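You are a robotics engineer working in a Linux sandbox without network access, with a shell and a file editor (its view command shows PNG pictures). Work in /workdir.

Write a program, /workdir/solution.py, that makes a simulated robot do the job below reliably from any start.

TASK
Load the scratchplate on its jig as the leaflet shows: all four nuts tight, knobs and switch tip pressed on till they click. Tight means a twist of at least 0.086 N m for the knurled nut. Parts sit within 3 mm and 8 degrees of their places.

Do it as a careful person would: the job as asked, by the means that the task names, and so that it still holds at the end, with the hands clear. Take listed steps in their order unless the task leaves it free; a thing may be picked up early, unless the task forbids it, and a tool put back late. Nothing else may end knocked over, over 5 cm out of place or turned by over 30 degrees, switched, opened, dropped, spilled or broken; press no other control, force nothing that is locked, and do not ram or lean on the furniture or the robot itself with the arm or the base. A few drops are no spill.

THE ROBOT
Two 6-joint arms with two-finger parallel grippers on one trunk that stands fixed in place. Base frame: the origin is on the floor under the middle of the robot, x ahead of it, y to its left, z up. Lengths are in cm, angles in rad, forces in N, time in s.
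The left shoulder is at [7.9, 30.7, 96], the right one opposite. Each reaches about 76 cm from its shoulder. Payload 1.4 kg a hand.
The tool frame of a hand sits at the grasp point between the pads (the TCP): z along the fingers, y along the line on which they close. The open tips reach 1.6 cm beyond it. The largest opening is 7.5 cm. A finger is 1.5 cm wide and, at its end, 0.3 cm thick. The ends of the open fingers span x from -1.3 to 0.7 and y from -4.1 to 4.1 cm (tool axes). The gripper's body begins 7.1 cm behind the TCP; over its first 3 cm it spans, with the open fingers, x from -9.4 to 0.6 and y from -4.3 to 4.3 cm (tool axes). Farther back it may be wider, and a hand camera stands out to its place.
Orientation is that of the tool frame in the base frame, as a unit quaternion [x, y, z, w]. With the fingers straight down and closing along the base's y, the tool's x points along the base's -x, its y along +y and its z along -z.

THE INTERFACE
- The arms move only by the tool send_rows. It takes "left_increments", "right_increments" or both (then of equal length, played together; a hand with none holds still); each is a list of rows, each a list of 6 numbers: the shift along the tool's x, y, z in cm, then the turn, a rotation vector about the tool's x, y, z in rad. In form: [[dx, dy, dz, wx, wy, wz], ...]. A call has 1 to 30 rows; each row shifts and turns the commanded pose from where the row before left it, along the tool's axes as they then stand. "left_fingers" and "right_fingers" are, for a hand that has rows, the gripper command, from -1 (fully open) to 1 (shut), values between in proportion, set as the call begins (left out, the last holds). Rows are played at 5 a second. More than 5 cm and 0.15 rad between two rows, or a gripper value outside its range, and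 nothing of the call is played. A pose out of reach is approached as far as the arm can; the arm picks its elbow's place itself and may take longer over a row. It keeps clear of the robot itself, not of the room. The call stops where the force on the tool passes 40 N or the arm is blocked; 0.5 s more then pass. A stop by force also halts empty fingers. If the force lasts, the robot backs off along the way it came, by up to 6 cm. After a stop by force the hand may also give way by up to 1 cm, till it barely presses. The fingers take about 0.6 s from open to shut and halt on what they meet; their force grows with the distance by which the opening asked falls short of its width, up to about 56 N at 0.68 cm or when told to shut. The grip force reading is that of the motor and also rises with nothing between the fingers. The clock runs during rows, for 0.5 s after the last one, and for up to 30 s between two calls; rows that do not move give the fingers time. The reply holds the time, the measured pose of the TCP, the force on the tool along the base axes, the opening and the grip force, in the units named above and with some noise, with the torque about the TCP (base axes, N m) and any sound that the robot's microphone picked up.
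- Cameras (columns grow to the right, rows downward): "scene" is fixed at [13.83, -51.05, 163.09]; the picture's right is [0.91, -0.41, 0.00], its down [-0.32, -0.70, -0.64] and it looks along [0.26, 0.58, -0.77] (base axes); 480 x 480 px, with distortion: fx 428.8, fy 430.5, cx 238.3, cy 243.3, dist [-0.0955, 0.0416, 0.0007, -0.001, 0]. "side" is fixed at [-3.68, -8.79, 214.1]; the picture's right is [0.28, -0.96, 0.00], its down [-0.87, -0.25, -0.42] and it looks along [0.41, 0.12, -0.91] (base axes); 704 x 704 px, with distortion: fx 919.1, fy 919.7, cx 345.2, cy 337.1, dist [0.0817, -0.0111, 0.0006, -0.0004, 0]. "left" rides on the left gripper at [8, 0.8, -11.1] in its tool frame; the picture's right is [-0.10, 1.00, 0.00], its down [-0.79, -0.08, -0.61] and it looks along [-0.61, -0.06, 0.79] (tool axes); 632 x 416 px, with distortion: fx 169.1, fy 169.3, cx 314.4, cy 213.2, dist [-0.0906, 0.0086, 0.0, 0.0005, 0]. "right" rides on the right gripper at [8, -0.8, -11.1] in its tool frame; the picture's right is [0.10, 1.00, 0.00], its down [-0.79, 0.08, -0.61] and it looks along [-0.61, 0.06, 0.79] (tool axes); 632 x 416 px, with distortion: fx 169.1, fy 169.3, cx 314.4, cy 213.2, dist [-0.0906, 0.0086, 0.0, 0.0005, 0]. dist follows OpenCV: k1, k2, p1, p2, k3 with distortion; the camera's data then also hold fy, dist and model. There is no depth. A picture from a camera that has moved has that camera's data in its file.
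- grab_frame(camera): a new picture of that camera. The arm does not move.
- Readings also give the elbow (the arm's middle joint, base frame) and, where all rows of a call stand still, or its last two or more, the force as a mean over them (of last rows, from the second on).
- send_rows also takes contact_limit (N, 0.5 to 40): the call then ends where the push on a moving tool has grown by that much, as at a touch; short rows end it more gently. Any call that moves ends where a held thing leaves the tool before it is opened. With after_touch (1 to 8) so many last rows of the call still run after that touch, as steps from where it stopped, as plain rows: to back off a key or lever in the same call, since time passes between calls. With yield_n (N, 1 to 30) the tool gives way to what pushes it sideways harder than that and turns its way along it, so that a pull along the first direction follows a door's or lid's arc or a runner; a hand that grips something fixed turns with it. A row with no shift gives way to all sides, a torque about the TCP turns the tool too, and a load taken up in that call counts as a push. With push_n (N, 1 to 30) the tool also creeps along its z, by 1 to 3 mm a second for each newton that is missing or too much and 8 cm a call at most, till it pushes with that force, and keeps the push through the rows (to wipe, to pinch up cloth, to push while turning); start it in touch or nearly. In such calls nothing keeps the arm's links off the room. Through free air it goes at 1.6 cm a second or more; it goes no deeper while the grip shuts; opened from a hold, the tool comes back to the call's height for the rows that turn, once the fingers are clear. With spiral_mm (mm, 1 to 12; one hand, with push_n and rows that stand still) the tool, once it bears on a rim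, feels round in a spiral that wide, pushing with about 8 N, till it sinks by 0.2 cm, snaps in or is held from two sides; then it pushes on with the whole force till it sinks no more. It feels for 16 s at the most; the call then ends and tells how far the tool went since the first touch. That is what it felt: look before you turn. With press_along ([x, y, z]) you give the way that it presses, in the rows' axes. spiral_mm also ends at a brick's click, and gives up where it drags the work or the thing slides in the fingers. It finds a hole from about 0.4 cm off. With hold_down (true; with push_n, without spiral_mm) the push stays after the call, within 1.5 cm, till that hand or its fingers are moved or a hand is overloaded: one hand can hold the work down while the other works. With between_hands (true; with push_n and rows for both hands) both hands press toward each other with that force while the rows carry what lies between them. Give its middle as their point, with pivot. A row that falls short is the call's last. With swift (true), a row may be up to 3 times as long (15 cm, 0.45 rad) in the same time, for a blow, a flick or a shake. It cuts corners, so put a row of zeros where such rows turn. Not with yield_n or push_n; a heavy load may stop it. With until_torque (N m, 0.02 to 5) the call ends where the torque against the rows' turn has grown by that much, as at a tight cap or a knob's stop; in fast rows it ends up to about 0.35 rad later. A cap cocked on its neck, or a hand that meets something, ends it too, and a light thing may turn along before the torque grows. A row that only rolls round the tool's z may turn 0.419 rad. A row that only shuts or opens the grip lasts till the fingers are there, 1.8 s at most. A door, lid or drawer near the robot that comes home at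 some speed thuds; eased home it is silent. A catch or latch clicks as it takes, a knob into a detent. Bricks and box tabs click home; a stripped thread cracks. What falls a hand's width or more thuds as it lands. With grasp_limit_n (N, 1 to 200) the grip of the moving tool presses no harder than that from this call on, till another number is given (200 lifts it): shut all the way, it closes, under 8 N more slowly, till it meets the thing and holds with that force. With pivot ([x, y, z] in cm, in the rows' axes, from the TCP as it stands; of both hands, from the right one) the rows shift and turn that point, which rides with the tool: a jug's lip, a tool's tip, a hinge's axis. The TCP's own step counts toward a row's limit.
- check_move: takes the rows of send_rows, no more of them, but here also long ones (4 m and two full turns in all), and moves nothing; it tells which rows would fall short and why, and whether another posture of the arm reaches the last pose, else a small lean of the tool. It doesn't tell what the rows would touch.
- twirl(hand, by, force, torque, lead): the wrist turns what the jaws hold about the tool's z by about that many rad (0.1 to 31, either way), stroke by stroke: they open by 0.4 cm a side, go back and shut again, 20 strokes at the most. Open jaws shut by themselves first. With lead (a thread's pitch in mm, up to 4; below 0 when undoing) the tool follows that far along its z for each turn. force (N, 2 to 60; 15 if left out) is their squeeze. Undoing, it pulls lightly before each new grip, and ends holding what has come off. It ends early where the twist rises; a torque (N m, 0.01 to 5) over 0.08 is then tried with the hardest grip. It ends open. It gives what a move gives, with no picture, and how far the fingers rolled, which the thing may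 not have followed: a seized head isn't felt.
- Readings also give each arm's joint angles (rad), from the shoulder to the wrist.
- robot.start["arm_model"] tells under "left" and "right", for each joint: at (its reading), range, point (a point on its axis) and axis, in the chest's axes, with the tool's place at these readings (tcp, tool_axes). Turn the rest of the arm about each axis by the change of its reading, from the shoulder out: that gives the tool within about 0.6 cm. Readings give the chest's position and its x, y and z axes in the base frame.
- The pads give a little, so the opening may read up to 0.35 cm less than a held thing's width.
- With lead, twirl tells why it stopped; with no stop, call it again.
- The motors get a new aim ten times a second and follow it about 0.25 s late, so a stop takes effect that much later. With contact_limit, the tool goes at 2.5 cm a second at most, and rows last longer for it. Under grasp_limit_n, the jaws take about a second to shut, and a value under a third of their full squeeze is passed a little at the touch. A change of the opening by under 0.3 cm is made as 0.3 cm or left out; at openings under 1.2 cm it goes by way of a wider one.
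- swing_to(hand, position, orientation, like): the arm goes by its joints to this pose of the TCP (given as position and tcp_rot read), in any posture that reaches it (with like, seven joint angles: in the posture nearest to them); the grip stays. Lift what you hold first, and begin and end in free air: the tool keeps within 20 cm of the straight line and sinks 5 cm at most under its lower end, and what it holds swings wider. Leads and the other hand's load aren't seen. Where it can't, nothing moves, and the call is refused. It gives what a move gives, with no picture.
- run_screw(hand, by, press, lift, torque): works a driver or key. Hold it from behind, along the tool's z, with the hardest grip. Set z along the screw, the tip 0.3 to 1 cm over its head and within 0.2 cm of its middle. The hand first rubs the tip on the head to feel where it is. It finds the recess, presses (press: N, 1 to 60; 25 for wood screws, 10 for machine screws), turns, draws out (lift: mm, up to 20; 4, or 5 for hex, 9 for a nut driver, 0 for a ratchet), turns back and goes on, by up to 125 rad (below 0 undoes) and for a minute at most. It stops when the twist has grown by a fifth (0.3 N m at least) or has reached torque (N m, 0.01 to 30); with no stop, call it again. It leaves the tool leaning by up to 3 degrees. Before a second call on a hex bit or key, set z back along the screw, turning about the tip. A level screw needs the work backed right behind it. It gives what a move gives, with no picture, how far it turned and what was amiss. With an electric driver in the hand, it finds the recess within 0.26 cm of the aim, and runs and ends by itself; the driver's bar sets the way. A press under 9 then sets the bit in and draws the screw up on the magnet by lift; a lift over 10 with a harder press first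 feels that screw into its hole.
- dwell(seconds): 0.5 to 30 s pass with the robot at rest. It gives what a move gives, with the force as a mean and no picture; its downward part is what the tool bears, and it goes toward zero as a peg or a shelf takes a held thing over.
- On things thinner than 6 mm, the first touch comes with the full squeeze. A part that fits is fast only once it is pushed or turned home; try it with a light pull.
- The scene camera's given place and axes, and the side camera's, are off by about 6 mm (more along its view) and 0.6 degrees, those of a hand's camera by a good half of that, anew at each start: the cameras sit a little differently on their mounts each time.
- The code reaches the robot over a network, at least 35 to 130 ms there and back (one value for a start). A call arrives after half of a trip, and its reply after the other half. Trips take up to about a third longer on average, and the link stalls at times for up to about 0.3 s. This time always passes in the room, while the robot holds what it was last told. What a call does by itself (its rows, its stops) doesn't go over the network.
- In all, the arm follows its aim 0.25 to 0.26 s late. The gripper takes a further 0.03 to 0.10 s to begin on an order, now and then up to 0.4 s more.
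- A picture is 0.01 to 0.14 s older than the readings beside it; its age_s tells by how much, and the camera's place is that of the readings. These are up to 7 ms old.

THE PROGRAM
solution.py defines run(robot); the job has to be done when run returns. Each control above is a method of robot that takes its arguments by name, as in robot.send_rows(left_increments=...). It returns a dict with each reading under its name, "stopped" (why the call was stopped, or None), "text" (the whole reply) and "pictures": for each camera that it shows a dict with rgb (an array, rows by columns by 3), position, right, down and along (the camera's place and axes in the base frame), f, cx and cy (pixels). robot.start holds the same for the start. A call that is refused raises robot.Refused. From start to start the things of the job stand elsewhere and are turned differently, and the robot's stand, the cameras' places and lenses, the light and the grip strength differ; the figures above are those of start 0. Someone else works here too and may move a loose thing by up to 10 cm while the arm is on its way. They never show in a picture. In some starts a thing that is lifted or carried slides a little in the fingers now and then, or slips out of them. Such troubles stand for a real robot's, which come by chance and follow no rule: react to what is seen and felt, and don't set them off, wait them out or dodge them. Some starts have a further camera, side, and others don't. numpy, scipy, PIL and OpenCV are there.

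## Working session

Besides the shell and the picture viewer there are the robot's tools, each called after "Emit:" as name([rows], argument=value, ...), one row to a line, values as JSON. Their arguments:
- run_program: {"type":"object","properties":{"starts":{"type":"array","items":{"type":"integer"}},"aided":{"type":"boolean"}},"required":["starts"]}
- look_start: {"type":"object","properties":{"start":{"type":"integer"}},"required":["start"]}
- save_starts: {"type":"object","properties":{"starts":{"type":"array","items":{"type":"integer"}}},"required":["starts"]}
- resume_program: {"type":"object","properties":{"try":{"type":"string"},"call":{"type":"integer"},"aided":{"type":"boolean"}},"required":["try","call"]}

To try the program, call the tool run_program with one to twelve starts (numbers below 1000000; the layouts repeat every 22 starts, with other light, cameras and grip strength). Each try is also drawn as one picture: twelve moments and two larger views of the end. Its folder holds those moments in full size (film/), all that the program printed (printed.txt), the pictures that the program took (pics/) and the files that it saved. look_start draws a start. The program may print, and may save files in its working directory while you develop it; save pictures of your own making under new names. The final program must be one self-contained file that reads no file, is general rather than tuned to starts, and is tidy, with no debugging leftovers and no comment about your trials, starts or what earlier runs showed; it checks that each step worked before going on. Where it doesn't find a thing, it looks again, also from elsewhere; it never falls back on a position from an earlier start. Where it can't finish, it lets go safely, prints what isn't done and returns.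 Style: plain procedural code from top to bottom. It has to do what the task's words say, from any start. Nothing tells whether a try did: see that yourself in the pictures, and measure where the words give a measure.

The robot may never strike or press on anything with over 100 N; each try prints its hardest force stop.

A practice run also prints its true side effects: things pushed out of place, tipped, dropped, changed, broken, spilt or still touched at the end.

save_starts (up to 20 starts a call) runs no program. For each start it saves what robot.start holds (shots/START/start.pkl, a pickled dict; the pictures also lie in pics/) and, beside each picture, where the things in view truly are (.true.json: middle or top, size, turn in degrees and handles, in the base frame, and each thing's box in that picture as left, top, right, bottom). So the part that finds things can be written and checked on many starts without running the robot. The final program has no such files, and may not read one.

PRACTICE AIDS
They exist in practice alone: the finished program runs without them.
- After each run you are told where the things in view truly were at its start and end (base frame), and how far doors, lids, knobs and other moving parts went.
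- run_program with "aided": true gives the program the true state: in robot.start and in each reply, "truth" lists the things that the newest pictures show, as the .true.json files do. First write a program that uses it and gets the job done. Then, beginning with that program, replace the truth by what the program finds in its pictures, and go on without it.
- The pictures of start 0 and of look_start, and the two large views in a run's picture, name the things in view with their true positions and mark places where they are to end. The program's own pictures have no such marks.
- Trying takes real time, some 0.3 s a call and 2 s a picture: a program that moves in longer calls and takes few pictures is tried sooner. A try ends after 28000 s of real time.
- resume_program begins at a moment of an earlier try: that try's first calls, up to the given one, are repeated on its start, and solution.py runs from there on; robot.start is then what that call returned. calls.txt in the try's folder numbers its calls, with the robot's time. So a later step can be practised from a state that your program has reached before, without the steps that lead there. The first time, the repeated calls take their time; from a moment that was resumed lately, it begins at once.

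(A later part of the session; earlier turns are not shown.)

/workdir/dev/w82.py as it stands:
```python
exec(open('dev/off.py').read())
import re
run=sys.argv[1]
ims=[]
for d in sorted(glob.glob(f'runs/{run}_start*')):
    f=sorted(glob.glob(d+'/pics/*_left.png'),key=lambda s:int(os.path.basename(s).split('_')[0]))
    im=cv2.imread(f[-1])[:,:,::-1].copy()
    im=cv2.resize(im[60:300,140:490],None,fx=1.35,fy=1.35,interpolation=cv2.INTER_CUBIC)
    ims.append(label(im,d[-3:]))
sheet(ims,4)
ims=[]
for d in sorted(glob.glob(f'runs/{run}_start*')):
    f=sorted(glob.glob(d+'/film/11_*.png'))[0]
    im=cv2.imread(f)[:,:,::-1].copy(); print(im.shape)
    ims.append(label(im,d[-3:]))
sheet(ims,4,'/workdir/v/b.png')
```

Emit:
run_program(starts=[257,258,259,260,262,263,264,265,266,267,268,278], aided=false)

```text
start 257: the program ran to its end; ended at 1483 s after 681 calls; force stops 0; side effects: none; picture: runs/048_start257/film.png
truly, at the start (base frame, cm): single-coil pickup middle [41.4, 36.4, 75.0], turned 108.0 degrees; pickup cap middle [38.3, 18.5, 74.9], turned 90.0 degrees; single-coil pickup middle [41.7, 28.6, 75.0], turned -84.0 degrees; pickup cap middle [41.1, 13.4, 74.9], turned -90.0 degrees; single-coil pickup middle [42.3, 23.8, 75.0], turned -90.0 degrees; pickup cap middle [55.6, 7.2, 74.9], turned -64.0 degrees; toggle switch middle [46.3, -12.7, 76.5], turned -130.0 degrees; potentiometer middle [43.3, 8.7, 75.8], turned 27.0 degrees; potentiometer middle [47.5, 2.4, 75.8], turned 167.0 degrees; output jack middle [47.9, -8.5, 75.5], turned -172.0 degrees; tortoiseshell scratchplate middle [59.8, -8.7, 75.3], turned -90.0 degrees; knurled nut middle [39.1, 3.6, 75.5], turned -90.0 degrees; knurled nut middle [39.1, -0.2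, 75.5], turned -90.0 degrees; knurled nut middle [39.1, -4.0, 75.5], turned -90.0 degrees; knurled nut middle [39.1, -7.8, 75.5], turned -90.0 degrees; dome knob middle [47.7, 7.4, 74.9], turned -165.0 degrees
truly, at the end (base frame, cm): single-coil pickup middle [62.2, 19.4, 77.2], turned 90.0 degrees; pickup cap middle [62.2, 30.6, 77.4], turned 91.0 degrees; single-coil pickup middle [62.2, 25.0, 77.2], turned -90.0 degrees; pickup cap middle [62.2, 25.0, 77.4], turned -90.0 degrees; single-coil pickup middle [62.2, 30.6, 77.2], turned -90.0 degrees; pickup cap middle [62.2, 19.4, 77.4], turned -90.0 degrees; toggle switch middle [54.9, 27.8, 77.5], turned -91.0 degrees; potentiometer middle [54.6, 18.2, 77.9], turned -93.0 degrees; potentiometer middle [54.6, 23.0, 77.9], turned -91.0 degrees; output jack middle [56.1, 13.5, 76.9], turned -91.0 degrees; tortoiseshell scratchplate middle [59.8, 23.3, 77.7], turned -90.0 degrees; knurled nut middle [54.9, 27.8, 78.1], turned -86.0 degrees; knurled nut middle [54.9, 23.0, 78.1], turned -80.0 degrees; knurled nut middle [54.9, 18.2, 78.1], turned -70.0 degrees; knurled nut middle [56.1, 13.5, 78.1], turned -102.0 degrees; dome knob middle [54.9, 23.0, 79.4], turned -165.0 degrees
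The scratchplate is loaded.

start 258: the program ran to its end; ended at 1648 s after 712 calls; force stops 0; side effects: none; picture: runs/048_start258/film.png
truly, at the start (base frame, cm): single-coil pickup middle [39.7, 42.2, 75.0], turned -39.0 degrees; pickup cap middle [32.0, 39.7, 74.9], turned 7.0 degrees; single-coil pickup middle [39.4, 34.0, 75.0], turned -89.0 degrees; pickup cap middle [39.1, 18.2, 74.9], turned -91.0 degrees; single-coil pickup middle [34.7, 24.9, 75.0], turned -83.0 degrees; pickup cap middle [37.1, 14.7, 74.9], turned -89.0 degrees; toggle switch middle [30.7, 20.2, 76.5], turned -28.0 degrees; potentiometer middle [41.8, 5.5, 75.8], turned -79.0 degrees; potentiometer middle [43.4, -8.2, 75.8], turned 179.0 degrees; output jack middle [41.1, -14.6, 75.5], turned 118.0 degrees; tortoiseshell scratchplate middle [57.5, -2.9, 75.3], turned -92.0 degrees; knurled nut middle [34.1, 8.6, 75.5], turned -90.0 degrees; knurled nut middle [34.1, 4.8, 75.5], turned -90.0 degrees; knurled nut middle [34.1, 1.0, 75.5], turned -90.0 degrees; knurled nut middle [34.1, -2.8, 75.5], turned -90.0 degrees; dome knob middle [42.3, 23.1, 74.9], turned 1.0 degrees
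truly, at the end (base frame, cm): single-coil pickup middle [57.2, 24.4, 77.2], turned -90.0 degrees; pickup cap middle [57.2, 24.4, 77.4], turned -90.0 degrees; single-coil pickup middle [57.2, 35.6, 77.2], turned -90.0 degrees; pickup cap middle [57.2, 35.6, 77.4], turned -90.0 degrees; single-coil pickup middle [57.2, 30.0, 77.2], turned -90.0 degrees; pickup cap middle [57.2, 30.0, 77.4], turned -90.0 degrees; toggle switch middle [49.9, 32.8, 77.5], turned -93.0 degrees; potentiometer middle [49.6, 28.0, 77.9], turned -92.0 degrees; potentiometer middle [49.6, 23.2, 77.9], turned -91.0 degrees; output jack middle [51.1, 18.5, 76.9], turned 88.0 degrees; tortoiseshell scratchplate middle [54.8, 28.3, 77.7], turned -90.0 degrees; knurled nut middle [49.9, 28.0, 78.1], turned -94.0 degrees; knurled nut middle [51.1, 18.5, 78.1], turned -104.0 degrees; knurled nut middle [49.9, 23.2, 78.1], turned -60.0 degrees; knurled nut middle [49.9, 32.8, 78.1], turned -87.0 degrees; dome knob middle [49.9, 23.2, 79.4], turned 1.0 degrees
The scratchplate is loaded.

start 259: the program ran to its end; ended at 1446 s after 649 calls; force stops 0; side effects: none; picture: runs/048_start259/film.png
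truly, at the start (base frame, cm): single-coil pickup middle [35.6, 48.2, 75.0], turned 49.0 degrees; pickup cap middle [39.9, 32.6, 74.9], turned -80.0 degrees; single-coil pickup middle [41.5, 41.5, 75.0], turned -90.0 degrees; pickup cap middle [37.4, 25.2, 74.9], turned -78.0 degrees; single-coil pickup middle [36.9, 37.2, 75.0], turned -92.0 degrees; pickup cap middle [29.9, 29.2, 74.9], turned -2.0 degrees; toggle switch middle [56.1, 18.5, 76.5], turned -38.0 degrees; potentiometer middle [46.4, 17.0, 75.8], turned -25.0 degrees; potentiometer middle [41.1, -0.3, 75.8], turned -21.0 degrees; output jack middle [41.5, 6.2, 75.5], turned -8.0 degrees; tortoiseshell scratchplate middle [54.8, 1.2, 75.3], turned -90.0 degrees; knurled nut middle [34.1, 13.6, 75.5], turned -90.0 degrees; knurled nut middle [34.1, 9.8, 75.5], turned -90.0 degrees; knurled nut middle [34.1, 6.0, 75.5], turned -90.0 degrees; knurled nut middle [34.1, 2.2, 75.5], turned -90.0 degrees; dome knob middle [43.9, -8.2, 74.9], turned -5.0 degrees
truly, at the end (base frame, cm): single-coil pickup middle [57.2, 29.4, 77.2], turned 90.0 degrees; pickup cap middle [57.2, 40.6, 77.4], turned -90.0 degrees; single-coil pickup middle [57.2, 40.6, 77.2], turned -90.0 degrees; pickup cap middle [57.2, 35.0, 77.4], turned -90.0 degrees; single-coil pickup middle [57.2, 35.0, 77.2], turned -90.0 degrees; pickup cap middle [57.2, 29.4, 77.4], turned -90.0 degrees; toggle switch middle [49.9, 37.8, 77.5], turned 91.0 degrees; potentiometer middle [49.6, 33.0, 77.9], turned -93.0 degrees; potentiometer middle [49.6, 28.2, 77.9], turned -93.0 degrees; output jack middle [51.1, 23.5, 76.9], turned -90.0 degrees; tortoiseshell scratchplate middle [54.8, 33.2, 77.7], turned -90.0 degrees; knurled nut middle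 [49.9, 37.8, 78.1], turned -62.0 degrees; knurled nut middle [49.9, 32.9, 78.1], turned -58.0 degrees; knurled nut middle [51.1, 23.5, 78.1], turned -61.0 degrees; knurled nut middle [49.9, 28.1, 78.1], turned -56.0 degrees; dome knob middle [49.9, 28.1, 79.4], turned -4.0 degrees
The scratchplate is loaded.

start 260: the program ran to its end; ended at 1500 s after 636 calls; force stops 0; side effects: none; picture: runs/048_start260/film.png
truly, at the start (base frame, cm): single-coil pickup middle [17.4, 45.9, 75.0], turned 83.0 degrees; pickup cap middle [9.6, 52.9, 74.9], turned -146.0 degrees; single-coil pickup middle [15.2, 63.7, 75.0], turned 134.0 degrees; pickup cap middle [25.6, 40.7, 74.9], turned -40.0 degrees; single-coil pickup middle [30.5, 45.5, 75.0], turned -133.0 degrees; pickup cap middle [29.8, 36.3, 74.9], turned -50.0 degrees; toggle switch middle [38.4, 40.3, 76.5], turned 92.0 degrees; potentiometer middle [47.4, 49.8, 75.8], turned 8.0 degrees; potentiometer middle [49.4, 24.2, 75.8], turned -38.0 degrees; output jack middle [41.7, 29.4, 75.5], turned -61.0 degrees; tortoiseshell scratchplate middle [61.2, 39.5, 75.3], turned -37.0 degrees; knurled nut middle [32.2, 30.2, 75.5], turned -45.0 degrees; knurled nut middle [34.9, 27.5, 75.5], turned -45.0 degrees; knurled nut middle [37.5, 24.8, 75.5], turned -45.0 degrees; knurled nut middle [40.2, 22.1, 75.5], turned -45.0 degrees; dome knob middle [42.7, 13.0, 74.9], turned 129.0 degrees
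truly, at the end (base frame, cm): single-coil pickup middle [37.3, 57.7, 77.2], turned -45.0 degrees; pickup cap middle [37.3, 57.8, 77.4], turned -45.0 degrees; single-coil pickup middle [33.3, 61.7, 77.2], turned 135.0 degrees; pickup cap middle [33.3, 61.7, 77.4], turned -45.0 degrees; single-coil pickup middle [29.4, 65.6, 77.2], turned 136.0 degrees; pickup cap middle [29.3, 65.6, 77.4], turned -44.0 degrees; toggle switch middle [26.2, 58.5, 77.5], turned 132.0 degrees; potentiometer middle [32.8, 51.4, 77.9], turned -47.0 degrees; potentiometer middle [29.4, 54.8, 77.9], turned -44.0 degrees; output jack middle [37.2, 49.2, 76.9], turned -45.0 degrees; tortoiseshell scratchplate middle [32.8, 58.8, 77.7], turned -45.0 degrees; knurled nut middle [26.2, 58.5, 78.1], turned -46.0 degrees; knurled nut middle [29.7, 55.1, 78.1], turned -21.0 degrees; knurled nut middle [37.2, 49.2, 78.1], turned -19.0 degrees; knurled nut middle [33.0, 51.7, 78.1], turned -68.0 degrees; dome knob middle [33.0, 51.7, 79.4], turned 129.0 degrees
The scratchplate is loaded.

start 262: the program ran to its end; ended at 1965 s after 912 calls; force stops 0; side effects: none; picture: runs/048_start262/film.png
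truly, at the start (base frame, cm): single-coil pickup middle [53.1, 44.2, 75.0], turned -101.0 degrees; pickup cap middle [48.4, 23.0, 74.9], turned -79.0 degrees; single-coil pickup middle [46.2, 33.7, 75.0], turned -93.0 degrees; pickup cap middle [45.1, 18.2, 74.9], turned -87.0 degrees; single-coil pickup middle [47.3, 28.6, 75.0], turned -102.0 degrees; pickup cap middle [47.5, 14.1, 74.9], turned -92.0 degrees; toggle switch middle [58.5, 11.8, 76.5], turned -78.0 degrees; potentiometer middle [50.4, 8.1, 75.8], turned -21.0 degrees; potentiometer middle [48.6, 0.9, 75.8], turned -106.0 degrees; output jack middle [50.9, -14.0, 75.5], turned -15.0 degrees; tortoiseshell scratchplate middle [62.9, -3.2, 75.3], turned -90.0 degrees; knurled nut middle [44.1, 8.6, 75.5], turned -90.0 degrees; knurled nut middle [44.1, 4.8, 75.5], turned -90.0 degrees; knurled nut middle [44.1, 1.0, 75.5], turned -90.0 degrees; knurled nut middle [44.1, -2.8, 75.5], turned -90.0 degrees; dome knob middle [46.8, -13.9, 74.9], turned -67.0 degrees
truly, at the end (base frame, cm): single-coil pickup middle [67.2, 24.4, 77.2], turned -90.0 degrees; pickup cap middle [67.1, 35.6, 77.4], turned -90.0 degrees; single-coil pickup middle [67.2, 35.6, 77.2], turned -90.0 degrees; pickup cap middle [67.1, 24.4, 77.4], turned -90.0 degrees; pickup cap middle [67.2, 30.0, 77.4], turned -90.0 degrees; toggle switch middle [59.9, 32.8, 77.5], turned -91.0 degrees; potentiometer middle [59.6, 23.2, 77.9], turned -93.0 degrees; potentiometer middle [59.6, 28.0, 77.9], turned -93.0 degrees; output jack middle [61.1, 18.5, 76.9], turned 89.0 degrees; tortoiseshell scratchplate middle [64.7, 28.2, 77.7], turned -90.0 degrees; knurled nut middle [59.9, 32.8, 78.1], turned 45.0 degrees; knurled nut middle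 [59.9, 28.0, 78.1], turned -86.0 degrees; knurled nut middle [59.9, 23.1, 78.1], turned -82.0 degrees; knurled nut middle [61.1, 18.5, 78.1], turned -124.0 degrees; dome knob middle [59.9, 23.1, 79.4], turned -68.0 degrees; dome knob middle [59.9, 28.0, 79.4], turned 41.0 degrees
The scratchplate is loaded.

start 263: the program ran to its end; ended at 1617 s after 761 calls; force stops 0; side effects: none; picture: runs/048_start263/film.png
truly, at the start (base frame, cm): single-coil pickup middle [49.0, 38.7, 75.0], turned 83.0 degrees; pickup cap middle [36.0, 35.1, 74.9], turned -175.0 degrees; single-coil pickup middle [46.2, 29.2, 75.0], turned -98.0 degrees; pickup cap middle [39.7, 18.5, 74.9], turned 127.0 degrees; single-coil pickup middle [42.3, 23.8, 75.0], turned -90.0 degrees; pickup cap middle [38.4, 10.7, 74.9], turned -14.0 degrees; toggle switch middle [46.7, -5.9, 76.5], turned -81.0 degrees; potentiometer middle [47.4, -18.9, 75.8], turned 28.0 degrees; potentiometer middle [41.2, -20.2, 75.8], turned 91.0 degrees; output jack middle [46.9, 16.2, 75.5], turned 149.0 degrees; tortoiseshell scratchplate middle [59.8, -8.7, 75.3], turned -90.0 degrees; knurled nut middle [39.1, 3.6, 75.5], turned -90.0 degrees; knurled nut middle [39.1, -0.2, 75.5], turned -90.0 degrees; knurled nut middle [39.1, -4.0, 75.5], turned -90.0 degrees; knurled nut middle [39.1, -7.8, 75.5], turned -90.0 degrees; dome knob middle [52.2, 7.3, 74.9], turned -40.0 degrees
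truly, at the end (base frame, cm): single-coil pickup middle [62.2, 19.4, 77.2], turned 90.0 degrees; pickup cap middle [62.2, 19.5, 77.4], turned 90.0 degrees; single-coil pickup middle [62.2, 30.6, 77.2], turned -90.0 degrees; pickup cap middle [62.2, 30.7, 77.4], turned 90.0 degrees; single-coil pickup middle [62.2, 25.0, 77.2], turned -90.0 degrees; pickup cap middle [62.2, 25.1, 77.4], turned 90.0 degrees; toggle switch middle [54.9, 27.8, 77.5], turned -93.0 degrees; potentiometer middle [54.5, 23.0, 77.9], turned -93.0 degrees; potentiometer middle [54.5, 18.2, 77.9], turned -92.0 degrees; output jack middle [56.1, 13.5, 76.9], turned 89.0 degrees; tortoiseshell scratchplate middle [59.8, 23.3, 77.7], turned -90.0 degrees; knurled nut middle [54.9, 27.8, 78.1], turned -65.0 degrees; knurled nut middle [54.9, 23.0, 78.1], turned -65.0 degrees; knurled nut middle [54.9, 18.2, 78.1], turned -90.0 degrees; knurled nut middle [56.1, 13.5, 78.1], turned -35.0 degrees; dome knob middle [54.9, 18.2, 79.4], turned -39.0 degrees
The scratchplate is loaded.

start 264: the program ran to its end; ended at 1621 s after 723 calls; force stops 0; side effects: none; picture: runs/048_start264/film.png
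truly, at the start (base frame, cm): single-coil pickup middle [38.9, 47.7, 75.0], turned -37.0 degrees; pickup cap middle [41.1, 28.5, 74.9], turned -99.0 degrees; single-coil pickup middle [42.5, 39.0, 75.0], turned -104.0 degrees; pickup cap middle [39.8, 21.6, 74.9], turned 75.0 degrees; single-coil pickup middle [42.1, 33.4, 75.0], turned -90.0 degrees; pickup cap middle [49.3, 24.5, 74.9], turned 7.0 degrees; toggle switch middle [54.9, 17.8, 76.5], turned -1.0 degrees; potentiometer middle [45.4, 5.1, 75.8], turned 20.0 degrees; potentiometer middle [45.3, -3.5, 75.8], turned 79.0 degrees; output jack middle [48.1, 12.9, 75.5], turned 170.0 degrees; tortoiseshell scratchplate middle [59.8, 1.2, 75.3], turned -90.0 degrees; knurled nut middle [39.1, 13.6, 75.5], turned -90.0 degrees; knurled nut middle [39.1, 9.8, 75.5], turned -90.0 degrees; knurled nut middle [39.1, 6.0, 75.5], turned -90.0 degrees; knurled nut middle [39.1, 2.2, 75.5], turned -90.0 degrees; dome knob middle [43.5, -8.3, 74.9], turned -59.0 degrees
truly, at the end (base frame, cm): single-coil pickup middle [62.2, 29.4, 77.2], turned -90.0 degrees; pickup cap middle [62.2, 40.6, 77.4], turned -90.0 degrees; pickup cap middle [62.2, 35.0, 77.4], turned 90.0 degrees; single-coil pickup middle [62.2, 40.6, 77.2], turned -90.0 degrees; pickup cap middle [62.2, 29.4, 77.4], turned -90.0 degrees; toggle switch middle [55.0, 37.8, 77.5], turned 90.0 degrees; potentiometer middle [54.6, 33.0, 77.9], turned -91.0 degrees; potentiometer middle [54.6, 28.2, 77.9], turned -93.0 degrees; output jack middle [56.1, 23.5, 76.9], turned -91.0 degrees; tortoiseshell scratchplate middle [59.8, 33.3, 77.7], turned -90.0 degrees; knurled nut middle [55.0, 37.8, 78.1], turned -42.0 degrees; knurled nut middle [54.9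, 28.1, 78.1], turned -59.0 degrees; knurled nut middle [56.1, 23.5, 78.1], turned -63.0 degrees; knurled nut middle [54.9, 32.9, 78.1], turned -51.0 degrees; dome knob middle [54.9, 28.1, 79.4], turned -59.0 degrees; dome knob middle [54.9, 32.9, 79.4], turned 119.0 degrees
The scratchplate is loaded.

start 265: the program ran to its end; ended at 1947 s after 885 calls; force stops 0; side effects: none; picture: runs/048_start265/film.png
truly, at the start (base frame, cm): single-coil pickup middle [48.8, 32.6, 75.0], turned -69.0 degrees; pickup cap middle [43.8, 20.3, 74.9], turned -93.0 degrees; single-coil pickup middle [64.0, 40.6, 75.0], turned -89.0 degrees; pickup cap middle [56.0, 6.5, 74.9], turned 99.0 degrees; single-coil pickup middle [47.8, 14.7, 75.0], turned -95.0 degrees; pickup cap middle [46.0, 9.3, 74.9], turned -88.0 degrees; toggle switch middle [53.8, -9.5, 76.5], turned 54.0 degrees; potentiometer middle [51.9, -18.9, 75.8], turned 113.0 degrees; potentiometer middle [51.9, -3.5, 75.8], turned 4.0 degrees; output jack middle [40.4, -1.8, 75.5], turned -152.0 degrees; tortoiseshell scratchplate middle [64.8, -8.8, 75.3], turned -90.0 degrees; knurled nut middle [44.1, 3.6, 75.5], turned -90.0 degrees; knurled nut middle [44.1, -0.2, 75.5], turned -90.0 degrees; knurled nut middle [44.1, -4.0, 75.5], turned -90.0 degrees; knurled nut middle [44.1, -7.8, 75.5], turned -90.0 degrees; dome knob middle [53.5, 1.7, 74.9], turned -177.0 degrees
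truly, at the end (base frame, cm): single-coil pickup middle [67.2, 30.6, 77.2], turned -90.0 degrees; pickup cap middle [67.2, 19.3, 77.4], turned -90.0 degrees; single-coil pickup middle [67.2, 19.4, 77.2], turned -91.0 degrees; pickup cap middle [67.2, 24.9, 77.4], turned 90.0 degrees; single-coil pickup middle [67.2, 25.0, 77.2], turned -90.0 degrees; pickup cap middle [67.2, 30.5, 77.4], turned -90.0 degrees; toggle switch middle [59.9, 27.8, 77.5], turned 89.0 degrees; potentiometer middle [59.6, 18.2, 77.9], turned -92.0 degrees; potentiometer middle [59.6, 23.0, 77.9], turned -92.0 degrees; output jack middle [61.1, 13.5, 76.9], turned -91.0 degrees; tortoiseshell scratchplate middle [64.7, 23.2, 77.7], turned -90.0 degrees; knurled nut middle [59.9, 27.8, 78.1], turned -27.0 degrees; knurled nut middle [59.9, 22.9, 78.1], turned -88.0 degrees; knurled nut middle [61.1, 13.5, 78.1], turned -88.0 degrees; knurled nut middle [60.0, 18.2, 78.1], turned -102.0 degrees; dome knob middle [60.0, 18.2, 79.4], turned -177.0 degrees
The scratchplate is loaded.

start 266: the program ran to its end; ended at 1840 s after 806 calls; force stops 0; side effects: none; picture: runs/048_start266/film.png
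truly, at the start (base frame, cm): single-coil pickup middle [51.4, 35.7, 75.0], turned -145.0 degrees; pickup cap middle [44.7, 20.2, 74.9], turned -161.0 degrees; single-coil pickup middle [45.8, 28.2, 75.0], turned -84.0 degrees; pickup cap middle [45.3, 13.1, 74.9], turned -85.0 degrees; single-coil pickup middle [42.4, 38.1, 75.0], turned -134.0 degrees; pickup cap middle [51.6, 6.9, 74.9], turned -98.0 degrees; toggle switch middle [49.7, -5.9, 76.5], turned -130.0 degrees; potentiometer middle [54.1, 13.4, 75.8], turned 34.0 degrees; potentiometer middle [45.8, -20.0, 75.8], turned 76.0 degrees; output jack middle [48.2, -11.6, 75.5], turned 0.0 degrees; tortoiseshell scratchplate middle [65.8, -4.9, 75.3], turned -87.0 degrees; knurled nut middle [44.1, 3.6, 75.5], turned -90.0 degrees; knurled nut middle [44.1, -0.2, 75.5], turned -90.0 degrees; knurled nut middle [44.1, -4.0, 75.5], turned -90.0 degrees; knurled nut middle [44.1, -7.8, 75.5], turned -90.0 degrees; dome knob middle [54.0, -14.8, 74.9], turned 105.0 degrees
truly, at the end (base frame, cm): single-coil pickup middle [67.2, 19.4, 77.2], turned 90.0 degrees; pickup cap middle [67.2, 30.5, 77.4], turned -90.0 degrees; single-coil pickup middle [67.2, 30.6, 77.2], turned -90.0 degrees; pickup cap middle [67.2, 19.3, 77.4], turned -91.0 degrees; single-coil pickup middle [67.2, 25.0, 77.2], turned 90.0 degrees; pickup cap middle [67.2, 24.9, 77.4], turned -90.0 degrees; toggle switch middle [59.9, 27.8, 77.5], turned -92.0 degrees; potentiometer middle [59.6, 18.2, 77.9], turned -92.0 degrees; potentiometer middle [59.6, 23.0, 77.9], turned -92.0 degrees; output jack middle [61.1, 13.5, 76.9], turned 88.0 degrees; tortoiseshell scratchplate middle [64.7, 23.2, 77.7], turned -90.0 degrees; knurled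 nut middle [59.9, 27.8, 78.1], turned -67.0 degrees; knurled nut middle [59.9, 18.2, 78.1], turned -93.0 degrees; knurled nut middle [59.9, 23.0, 78.1], turned -93.0 degrees; knurled nut middle [61.1, 13.5, 78.1], turned -100.0 degrees; dome knob middle [59.9, 18.2, 79.4], turned 100.0 degrees
The scratchplate is loaded.

start 267: the program ran to its end; ended at 1692 s after 771 calls; force stops 0; side effects: none; picture: runs/048_start267/film.png
truly, at the start (base frame, cm): single-coil pickup middle [37.1, 36.4, 75.0], turned -79.0 degrees; pickup cap middle [31.3, 14.0, 74.9], turned 174.0 degrees; single-coil pickup middle [35.6, 31.3, 75.0], turned -87.0 degrees; pickup cap middle [37.3, 14.0, 74.9], turned -90.0 degrees; single-coil pickup middle [39.7, 26.7, 75.0], turned -89.0 degrees; pickup cap middle [34.6, 21.6, 74.9], turned 108.0 degrees; toggle switch middle [44.4, 33.7, 76.5], turned -103.0 degrees; potentiometer middle [41.0, -11.8, 75.8], turned 18.0 degrees; potentiometer middle [39.3, 3.6, 75.8], turned 166.0 degrees; output jack middle [40.9, 9.4, 75.5], turned -63.0 degrees; tortoiseshell scratchplate middle [54.8, -8.8, 75.3], turned -90.0 degrees; knurled nut middle [34.1, 3.6, 75.5], turned -90.0 degrees; knurled nut middle [34.1, -0.2, 75.5], turned -90.0 degrees; knurled nut middle [34.1, -4.0, 75.5], turned -90.0 degrees; knurled nut middle [34.1, -7.8, 75.5], turned -90.0 degrees; dome knob middle [33.1, -18.6, 74.9], turned -99.0 degrees
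truly, at the end (base frame, cm): single-coil pickup middle [57.2, 19.4, 77.2], turned -90.0 degrees; pickup cap middle [57.3, 30.6, 77.4], turned -90.0 degrees; single-coil pickup middle [57.2, 30.6, 77.2], turned -90.0 degrees; pickup cap middle [57.2, 25.0, 77.4], turned -91.0 degrees; single-coil pickup middle [57.2, 25.0, 77.2], turned -90.0 degrees; pickup cap middle [57.2, 19.4, 77.4], turned 89.0 degrees; toggle switch middle [49.9, 27.8, 77.5], turned -92.0 degrees; potentiometer middle [49.5, 18.2, 77.9], turned -91.0 degrees; potentiometer middle [49.5, 23.0, 77.9], turned -90.0 degrees; output jack middle [51.1, 13.5, 76.9], turned -92.0 degrees; tortoiseshell scratchplate middle [54.8, 23.3, 77.7], turned -90.0 degrees; knurled nut middle [51.1, 13.5, 78.1], turned -75.0 degrees; knurled nut middle [49.9, 18.2, 78.1], turned -83.0 degrees; knurled nut middle [49.9, 27.8, 78.1], turned -91.0 degrees; knurled nut middle [49.9, 23.0, 78.1], turned -100.0 degrees; dome knob middle [49.9, 23.0, 79.4], turned -98.0 degrees
The scratchplate is loaded.

start 268: the program ran to its end; ended at 2509 s after 983 calls; force stops 0; side effects: none; picture: runs/048_start268/film.png
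truly, at the start (base frame, cm): single-coil pickup middle [49.0, 36.3, 75.0], turned 102.0 degrees; pickup cap middle [45.4, 15.6, 74.9], turned 90.0 degrees; single-coil pickup middle [50.5, 28.5, 75.0], turned -90.0 degrees; pickup cap middle [40.2, 3.2, 74.9], turned 174.0 degrees; single-coil pickup middle [50.7, 23.9, 75.0], turned -91.0 degrees; pickup cap middle [52.3, 16.6, 74.9], turned -10.0 degrees; toggle switch middle [43.4, 31.8, 76.5], turned 170.0 degrees; potentiometer middle [45.9, 7.9, 75.8], turned -136.0 degrees; potentiometer middle [49.3, -15.7, 75.8], turned 158.0 degrees; output jack middle [53.9, 5.3, 75.5], turned 175.0 degrees; tortoiseshell scratchplate middle [64.8, -8.8, 75.3], turned -90.0 degrees; knurled nut middle [44.1, 3.6, 75.5], turned -90.0 degrees; knurled nut middle [44.1, -0.2, 75.5], turned -90.0 degrees; knurled nut middle [44.1, -4.0, 75.5], turned -90.0 degrees; knurled nut middle [44.1, -7.8, 75.5], turned -90.0 degrees; dome knob middle [68.1, 8.2, 74.9], turned -78.0 degrees
truly, at the end (base frame, cm): single-coil pickup middle [67.2, 19.3, 77.2], turned 90.0 degrees; pickup cap middle [67.2, 24.9, 77.4], turned 90.0 degrees; single-coil pickup middle [67.2, 30.5, 77.2], turned -90.0 degrees; pickup cap middle [67.2, 30.5, 77.4], turned -90.0 degrees; single-coil pickup middle [67.2, 24.9, 77.2], turned -90.0 degrees; pickup cap middle [67.1, 19.3, 77.4], turned 90.0 degrees; toggle switch middle [59.9, 27.8, 77.5], turned 89.0 degrees; potentiometer middle [59.6, 23.0, 78.0], turned -92.0 degrees; potentiometer middle [59.6, 18.2, 78.0], turned -92.0 degrees; output jack middle [61.1, 13.5, 76.9], turned -90.0 degrees; tortoiseshell scratchplate middle [64.7, 23.2, 77.7], turned -90.0 degrees; knurled nut middle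 [59.9, 23.0, 78.1], turned -84.0 degrees; knurled nut middle [59.9, 27.8, 78.1], turned -93.0 degrees; knurled nut middle [59.9, 18.1, 78.1], turned -90.0 degrees; knurled nut middle [61.0, 13.5, 78.1], turned 41.0 degrees; dome knob middle [68.1, 8.2, 74.9], turned -78.0 degrees
Stopped because a nut does not get tight. Not done: nut, tip, knob, knob.

start 278: the program ran to its end; ended at 1715 s after 785 calls; force stops 0; side effects: none; picture: runs/048_start278/film.png
truly, at the start (base frame, cm): single-coil pickup middle [39.5, 39.1, 75.0], turned 118.0 degrees; pickup cap middle [37.3, 20.7, 74.9], turned -101.0 degrees; single-coil pickup middle [30.4, 39.3, 75.0], turned 176.0 degrees; pickup cap middle [38.7, 13.4, 74.9], turned -96.0 degrees; single-coil pickup middle [38.5, 28.6, 75.0], turned -79.0 degrees; pickup cap middle [40.9, 7.2, 74.9], turned -70.0 degrees; toggle switch middle [44.6, -6.6, 76.5], turned -110.0 degrees; potentiometer middle [38.8, -0.9, 75.8], turned 82.0 degrees; potentiometer middle [38.5, -6.0, 75.8], turned -122.0 degrees; output jack middle [44.0, -11.6, 75.5], turned 98.0 degrees; tortoiseshell scratchplate middle [56.5, -7.6, 75.3], turned -92.0 degrees; knurled nut middle [34.1, 3.6, 75.5], turned -90.0 degrees; knurled nut middle [34.1, -0.2, 75.5], turned -90.0 degrees; knurled nut middle [34.1, -4.0, 75.5], turned -90.0 degrees; knurled nut middle [34.1, -7.8, 75.5], turned -90.0 degrees; dome knob middle [38.7, -16.0, 74.9], turned -75.0 degrees
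truly, at the end (base frame, cm): single-coil pickup middle [57.2, 19.4, 77.2], turned 90.0 degrees; pickup cap middle [57.2, 19.4, 77.4], turned -90.0 degrees; single-coil pickup middle [57.2, 25.0, 77.2], turned 90.0 degrees; pickup cap middle [57.2, 30.6, 77.4], turned -89.0 degrees; single-coil pickup middle [57.2, 30.6, 77.2], turned -90.0 degrees; pickup cap middle [57.2, 25.0, 77.4], turned -90.0 degrees; toggle switch middle [49.9, 27.7, 77.5], turned -90.0 degrees; potentiometer middle [49.6, 18.2, 77.9], turned -90.0 degrees; potentiometer middle [49.6, 23.0, 77.9], turned -89.0 degrees; output jack middle [51.1, 13.5, 76.9], turned 88.0 degrees; tortoiseshell scratchplate middle [54.8, 23.3, 77.7], turned -90.0 degrees; knurled nut middle [51.1, 13.5, 78.1], turned -91.0 degrees; knurled nut middle [49.9, 18.2, 78.1], turned -89.0 degrees; knurled nut middle [49.9, 27.7, 78.1], turned -76.0 degrees; knurled nut middle [50.0, 23.0, 78.1], turned -89.0 degrees; dome knob middle [50.0, 23.0, 79.4], turned -74.0 degrees
The scratchplate is loaded.
```

```bash
cd /workdir; cp solution.py dev/final_048.py; cp -r src dev/src_ctx16b; python3 dev/w82.py 048 >/dev/null; tail -330 runs/048_start268/calls.txt | awk '{printf "%s:%.1f%s ", $1,$2-p,($4=="send_rows"?"":substr($4,1,1)); p=$2} NR%20==0{print ""}'; ls -l --time-style=full-iso runs/048_start*/printed.txt | awk '{print $7,$9}'
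```

```text
654:1466.1 655:1.8 656:0.2g 657:1.9 658:2.0 659:0.2g 660:1.8 661:1.9 662:0.1g 663:2.5 664:4.3 665:2.1 666:1.4 667:1.5 668:6.8 669:1.9 670:0.1g 671:1.9 672:1.9 673:2.1 
674:3.0 675:2.0 676:2.9 677:2.1 678:2.8 679:2.3 680:2.9 681:2.2 682:2.9 683:2.3 684:2.9 685:2.3 686:2.8 687:2.1 688:3.0 689:2.3 690:2.9 691:2.2 692:2.8 693:2.3 
694:2.9 695:2.1 696:2.9 697:2.3 698:2.8 699:2.3 700:2.9 701:2.3 702:2.8 703:2.4 704:2.9 705:2.2 706:2.9 707:2.1 708:2.9 709:2.2 710:2.9 711:2.2 712:2.9 713:4.7 
714:3.0 715:5.1 716:3.1 717:4.6 718:3.1 719:5.0 720:3.1 721:4.3 722:3.0 723:4.8 724:3.1 725:4.3 726:3.1 727:4.6 728:3.1 729:4.7 730:3.1 731:4.3 732:3.1 733:4.3 
734:3.0 735:4.7 736:3.0 737:5.1 738:3.1 739:4.6 740:3.1 741:4.3 742:3.0 743:5.1 744:3.1 745:4.2 746:3.1 747:4.7 748:3.0 749:4.3 750:3.1 751:4.6 752:3.1 753:1.4 
754:1.7 755:1.2d 756:0.1g 757:3.3 758:0.1g 759:1.9 760:1.9 761:1.9 762:5.9 763:2.9 764:4.4 765:3.2 766:4.0 767:3.1 768:4.3 769:3.0 770:4.4 771:3.1 772:3.3 773:3.0 
774:4.3 775:3.1 776:4.2 777:3.1 778:4.4 779:3.1 780:4.2 781:3.1 782:5.1 783:3.1 784:4.3 785:3.0 786:4.4 787:3.1 788:4.2 789:3.1 790:4.3 791:3.0 792:4.3 793:3.1 
794:4.3 795:3.0 796:3.5 797:3.1 798:4.4 799:3.1 800:4.3 801:3.1 802:1.4 803:1.7 804:1.2d 805:0.1g 806:3.3 807:1.9 808:0.1g 809:1.9 810:3.9 811:3.1 812:3.5 813:3.0 
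814:4.3 815:3.0 816:5.3 817:3.1 818:4.4 819:3.1 820:4.3 821:3.0 822:5.1 823:3.1 824:4.7 825:3.0 826:4.3 827:3.1 828:5.5 829:3.1 830:4.6 831:3.1 832:4.3 833:3.0 
834:4.3 835:3.0 836:4.7 837:3.1 838:5.1 839:3.0 840:4.3 841:3.1 842:4.7 843:3.1 844:4.2 845:3.1 846:4.3 847:3.1 848:4.2 849:3.2 850:1.5 851:1.6 852:1.2d 853:0.1g 
854:3.3 855:1.9 856:0.1g 857:1.9 858:1.9 859:1.8 860:4.1 861:3.1 862:4.3 863:3.1 864:4.2 865:3.1 866:5.1 867:3.0 868:4.8 869:3.1 870:5.5 871:3.1 872:4.2 873:3.1 
874:4.3 875:3.0 876:4.3 877:3.1 878:4.7 879:3.1 880:5.0 881:3.1 882:4.3 883:3.0 884:4.7 885:3.1 886:4.3 887:3.0 888:4.7 889:3.1 890:5.5 891:3.0 892:4.6 893:3.1 
894:4.7 895:3.0 896:4.3 897:3.1 898:4.3 899:3.0 900:1.5 901:1.6 902:1.2d 903:0.2g 904:3.3 905:0.1g 906:2.0 907:1.8 908:1.9 909:4.9 910:3.0 911:4.3 912:3.1 913:4.3 
914:3.0 915:4.3 916:3.0 917:4.3 918:3.1 919:4.3 920:3.1 921:4.3 922:3.1 923:5.2 924:3.0 925:4.3 926:3.1 927:4.5 928:3.0 929:1.5 930:1.7 931:1.1d 932:0.2g 933:3.0 
934:0.2g 935:1.9 936:1.8 937:1.9 938:4.1 939:3.0 940:4.3 941:3.1 942:4.6 943:3.1 944:4.3 945:3.1 946:4.7 947:3.1 948:4.8 949:3.0 950:4.3 951:3.2 952:4.2 953:3.2 
954:3.5 955:3.1 956:4.3 957:3.0 958:4.3 959:3.1 960:4.2 961:3.1 962:4.5 963:3.1 964:4.3 965:3.0 966:4.3 967:3.1 968:4.4 969:3.1 970:4.2 971:3.1 972:4.3 973:3.0 
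974:4.3 975:3.1 976:4.3 977:3.1 978:1.4 979:1.7 980:1.2d 981:0.1g 982:3.8 983:1.8 06:59:05.642123327 runs/048_start257/printed.txt
07:07:56.734142738 runs/048_start258/printed.txt
06:53:41.134111466 runs/048_start259/printed.txt
06:56:01.542116598 runs/048_start260/printed.txt
07:13:54.984385541 runs/048_start262/printed.txt
06:57:58.186120861 runs/048_start263/printed.txt
07:03:23.286132743 runs/048_start264/printed.txt
07:13:52.112049482 runs/048_start265/printed.txt
07:10:52.415779853 runs/048_start266/printed.txt
07:07:00.234140672 runs/048_start267/printed.txt
07:39:38.306212238 runs/048_start268/printed.txt
07:05:34.246137530 runs/048_start278/printed.txt
```

View /workdir/v/a.png

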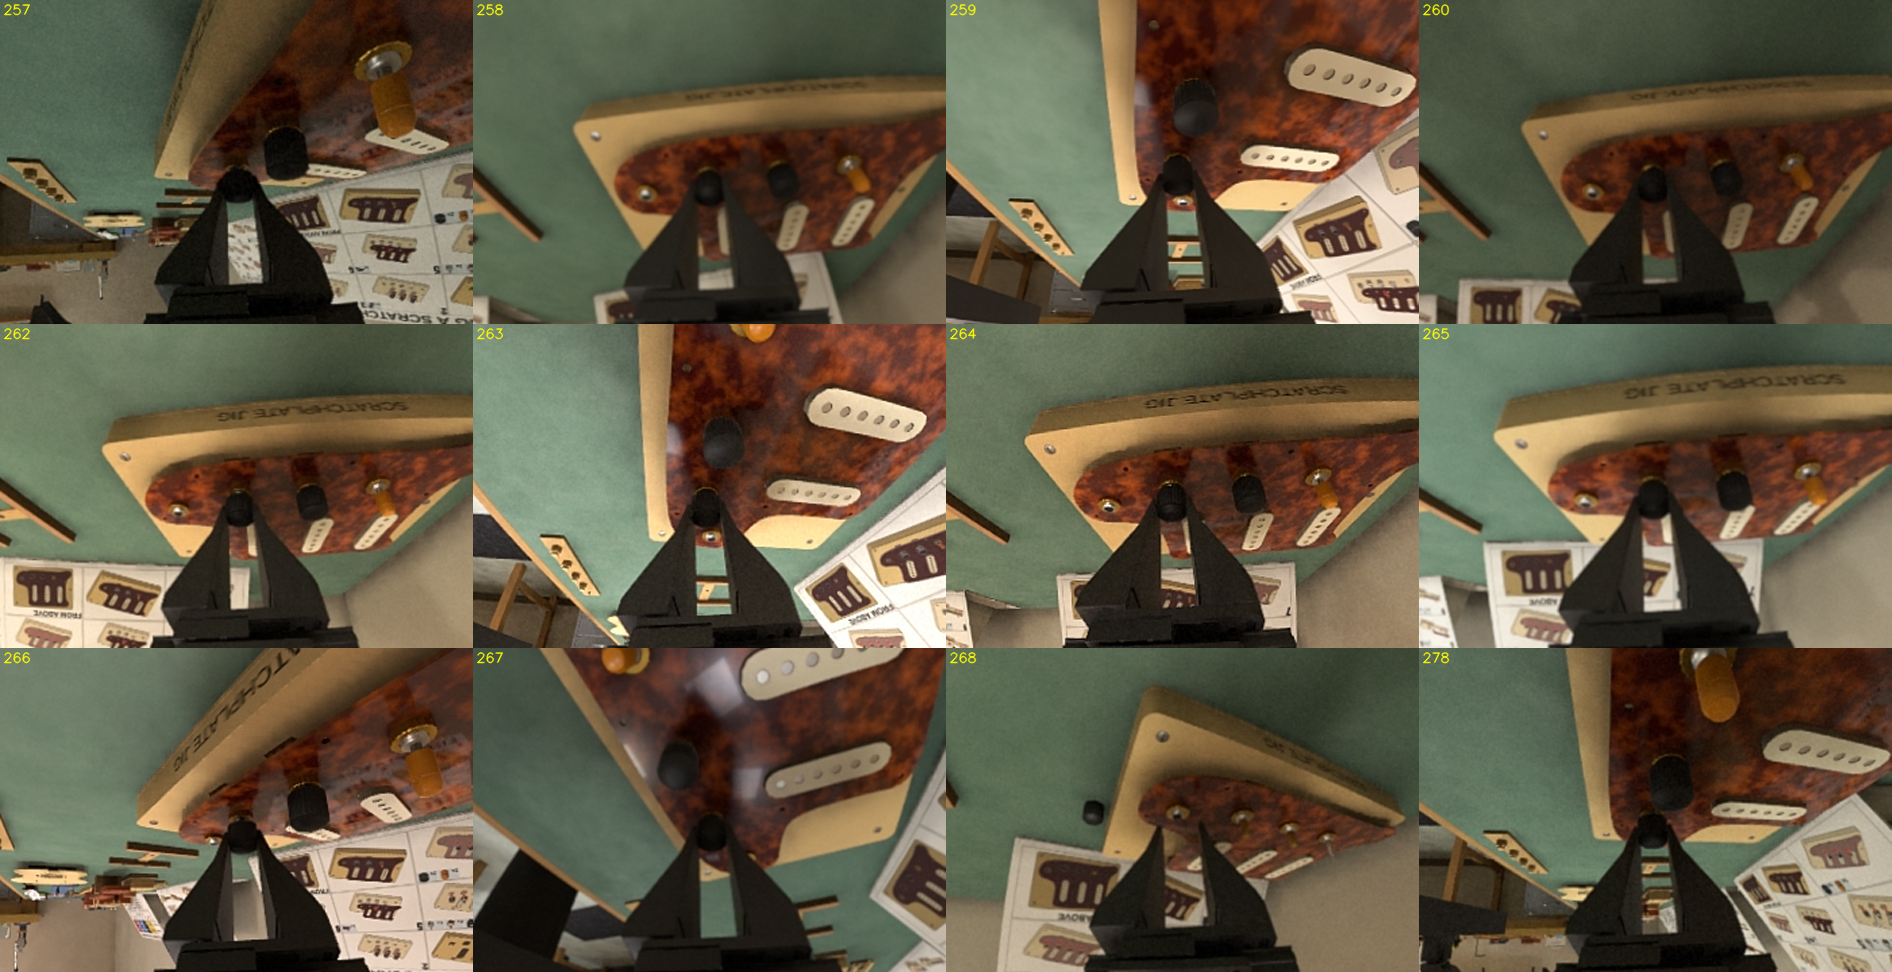

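View /workdir/v/b.png

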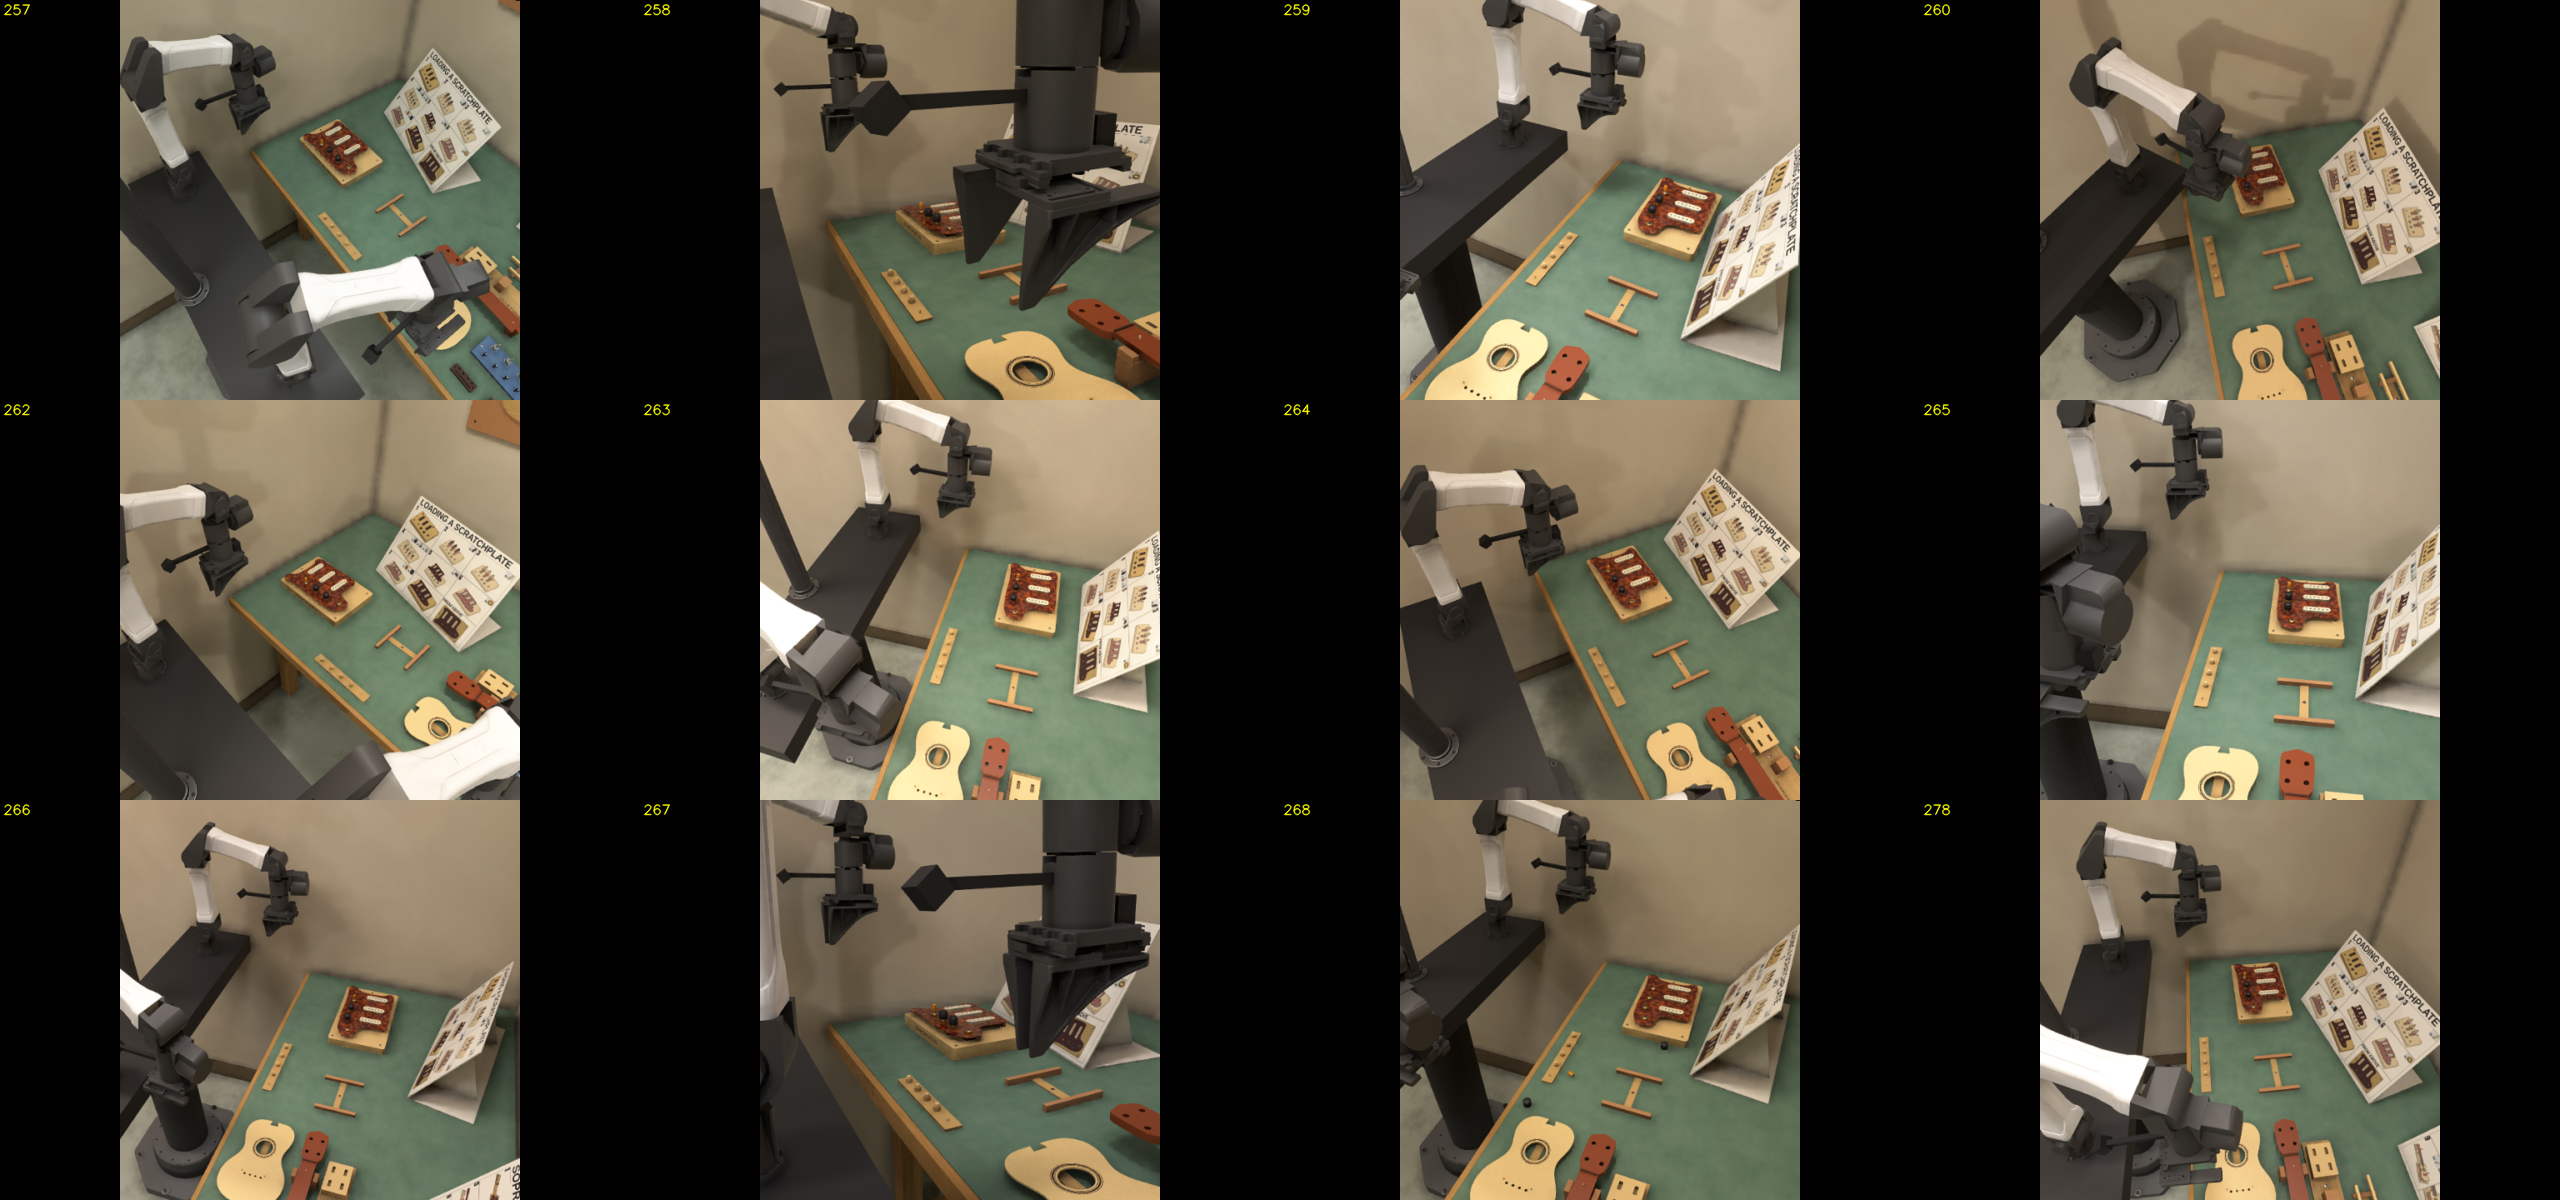

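```bash
cd /workdir && cmp solution.py dev/final_048.py && echo same && python3 -m py_compile solution.py && echo compiles && wc -l solution.py && grep -nE "open\(|pickle|imwrite|np\.load|np\.save|truth|imread" solution.py | head
```

```text
same
compiles
2812 solution.py
```

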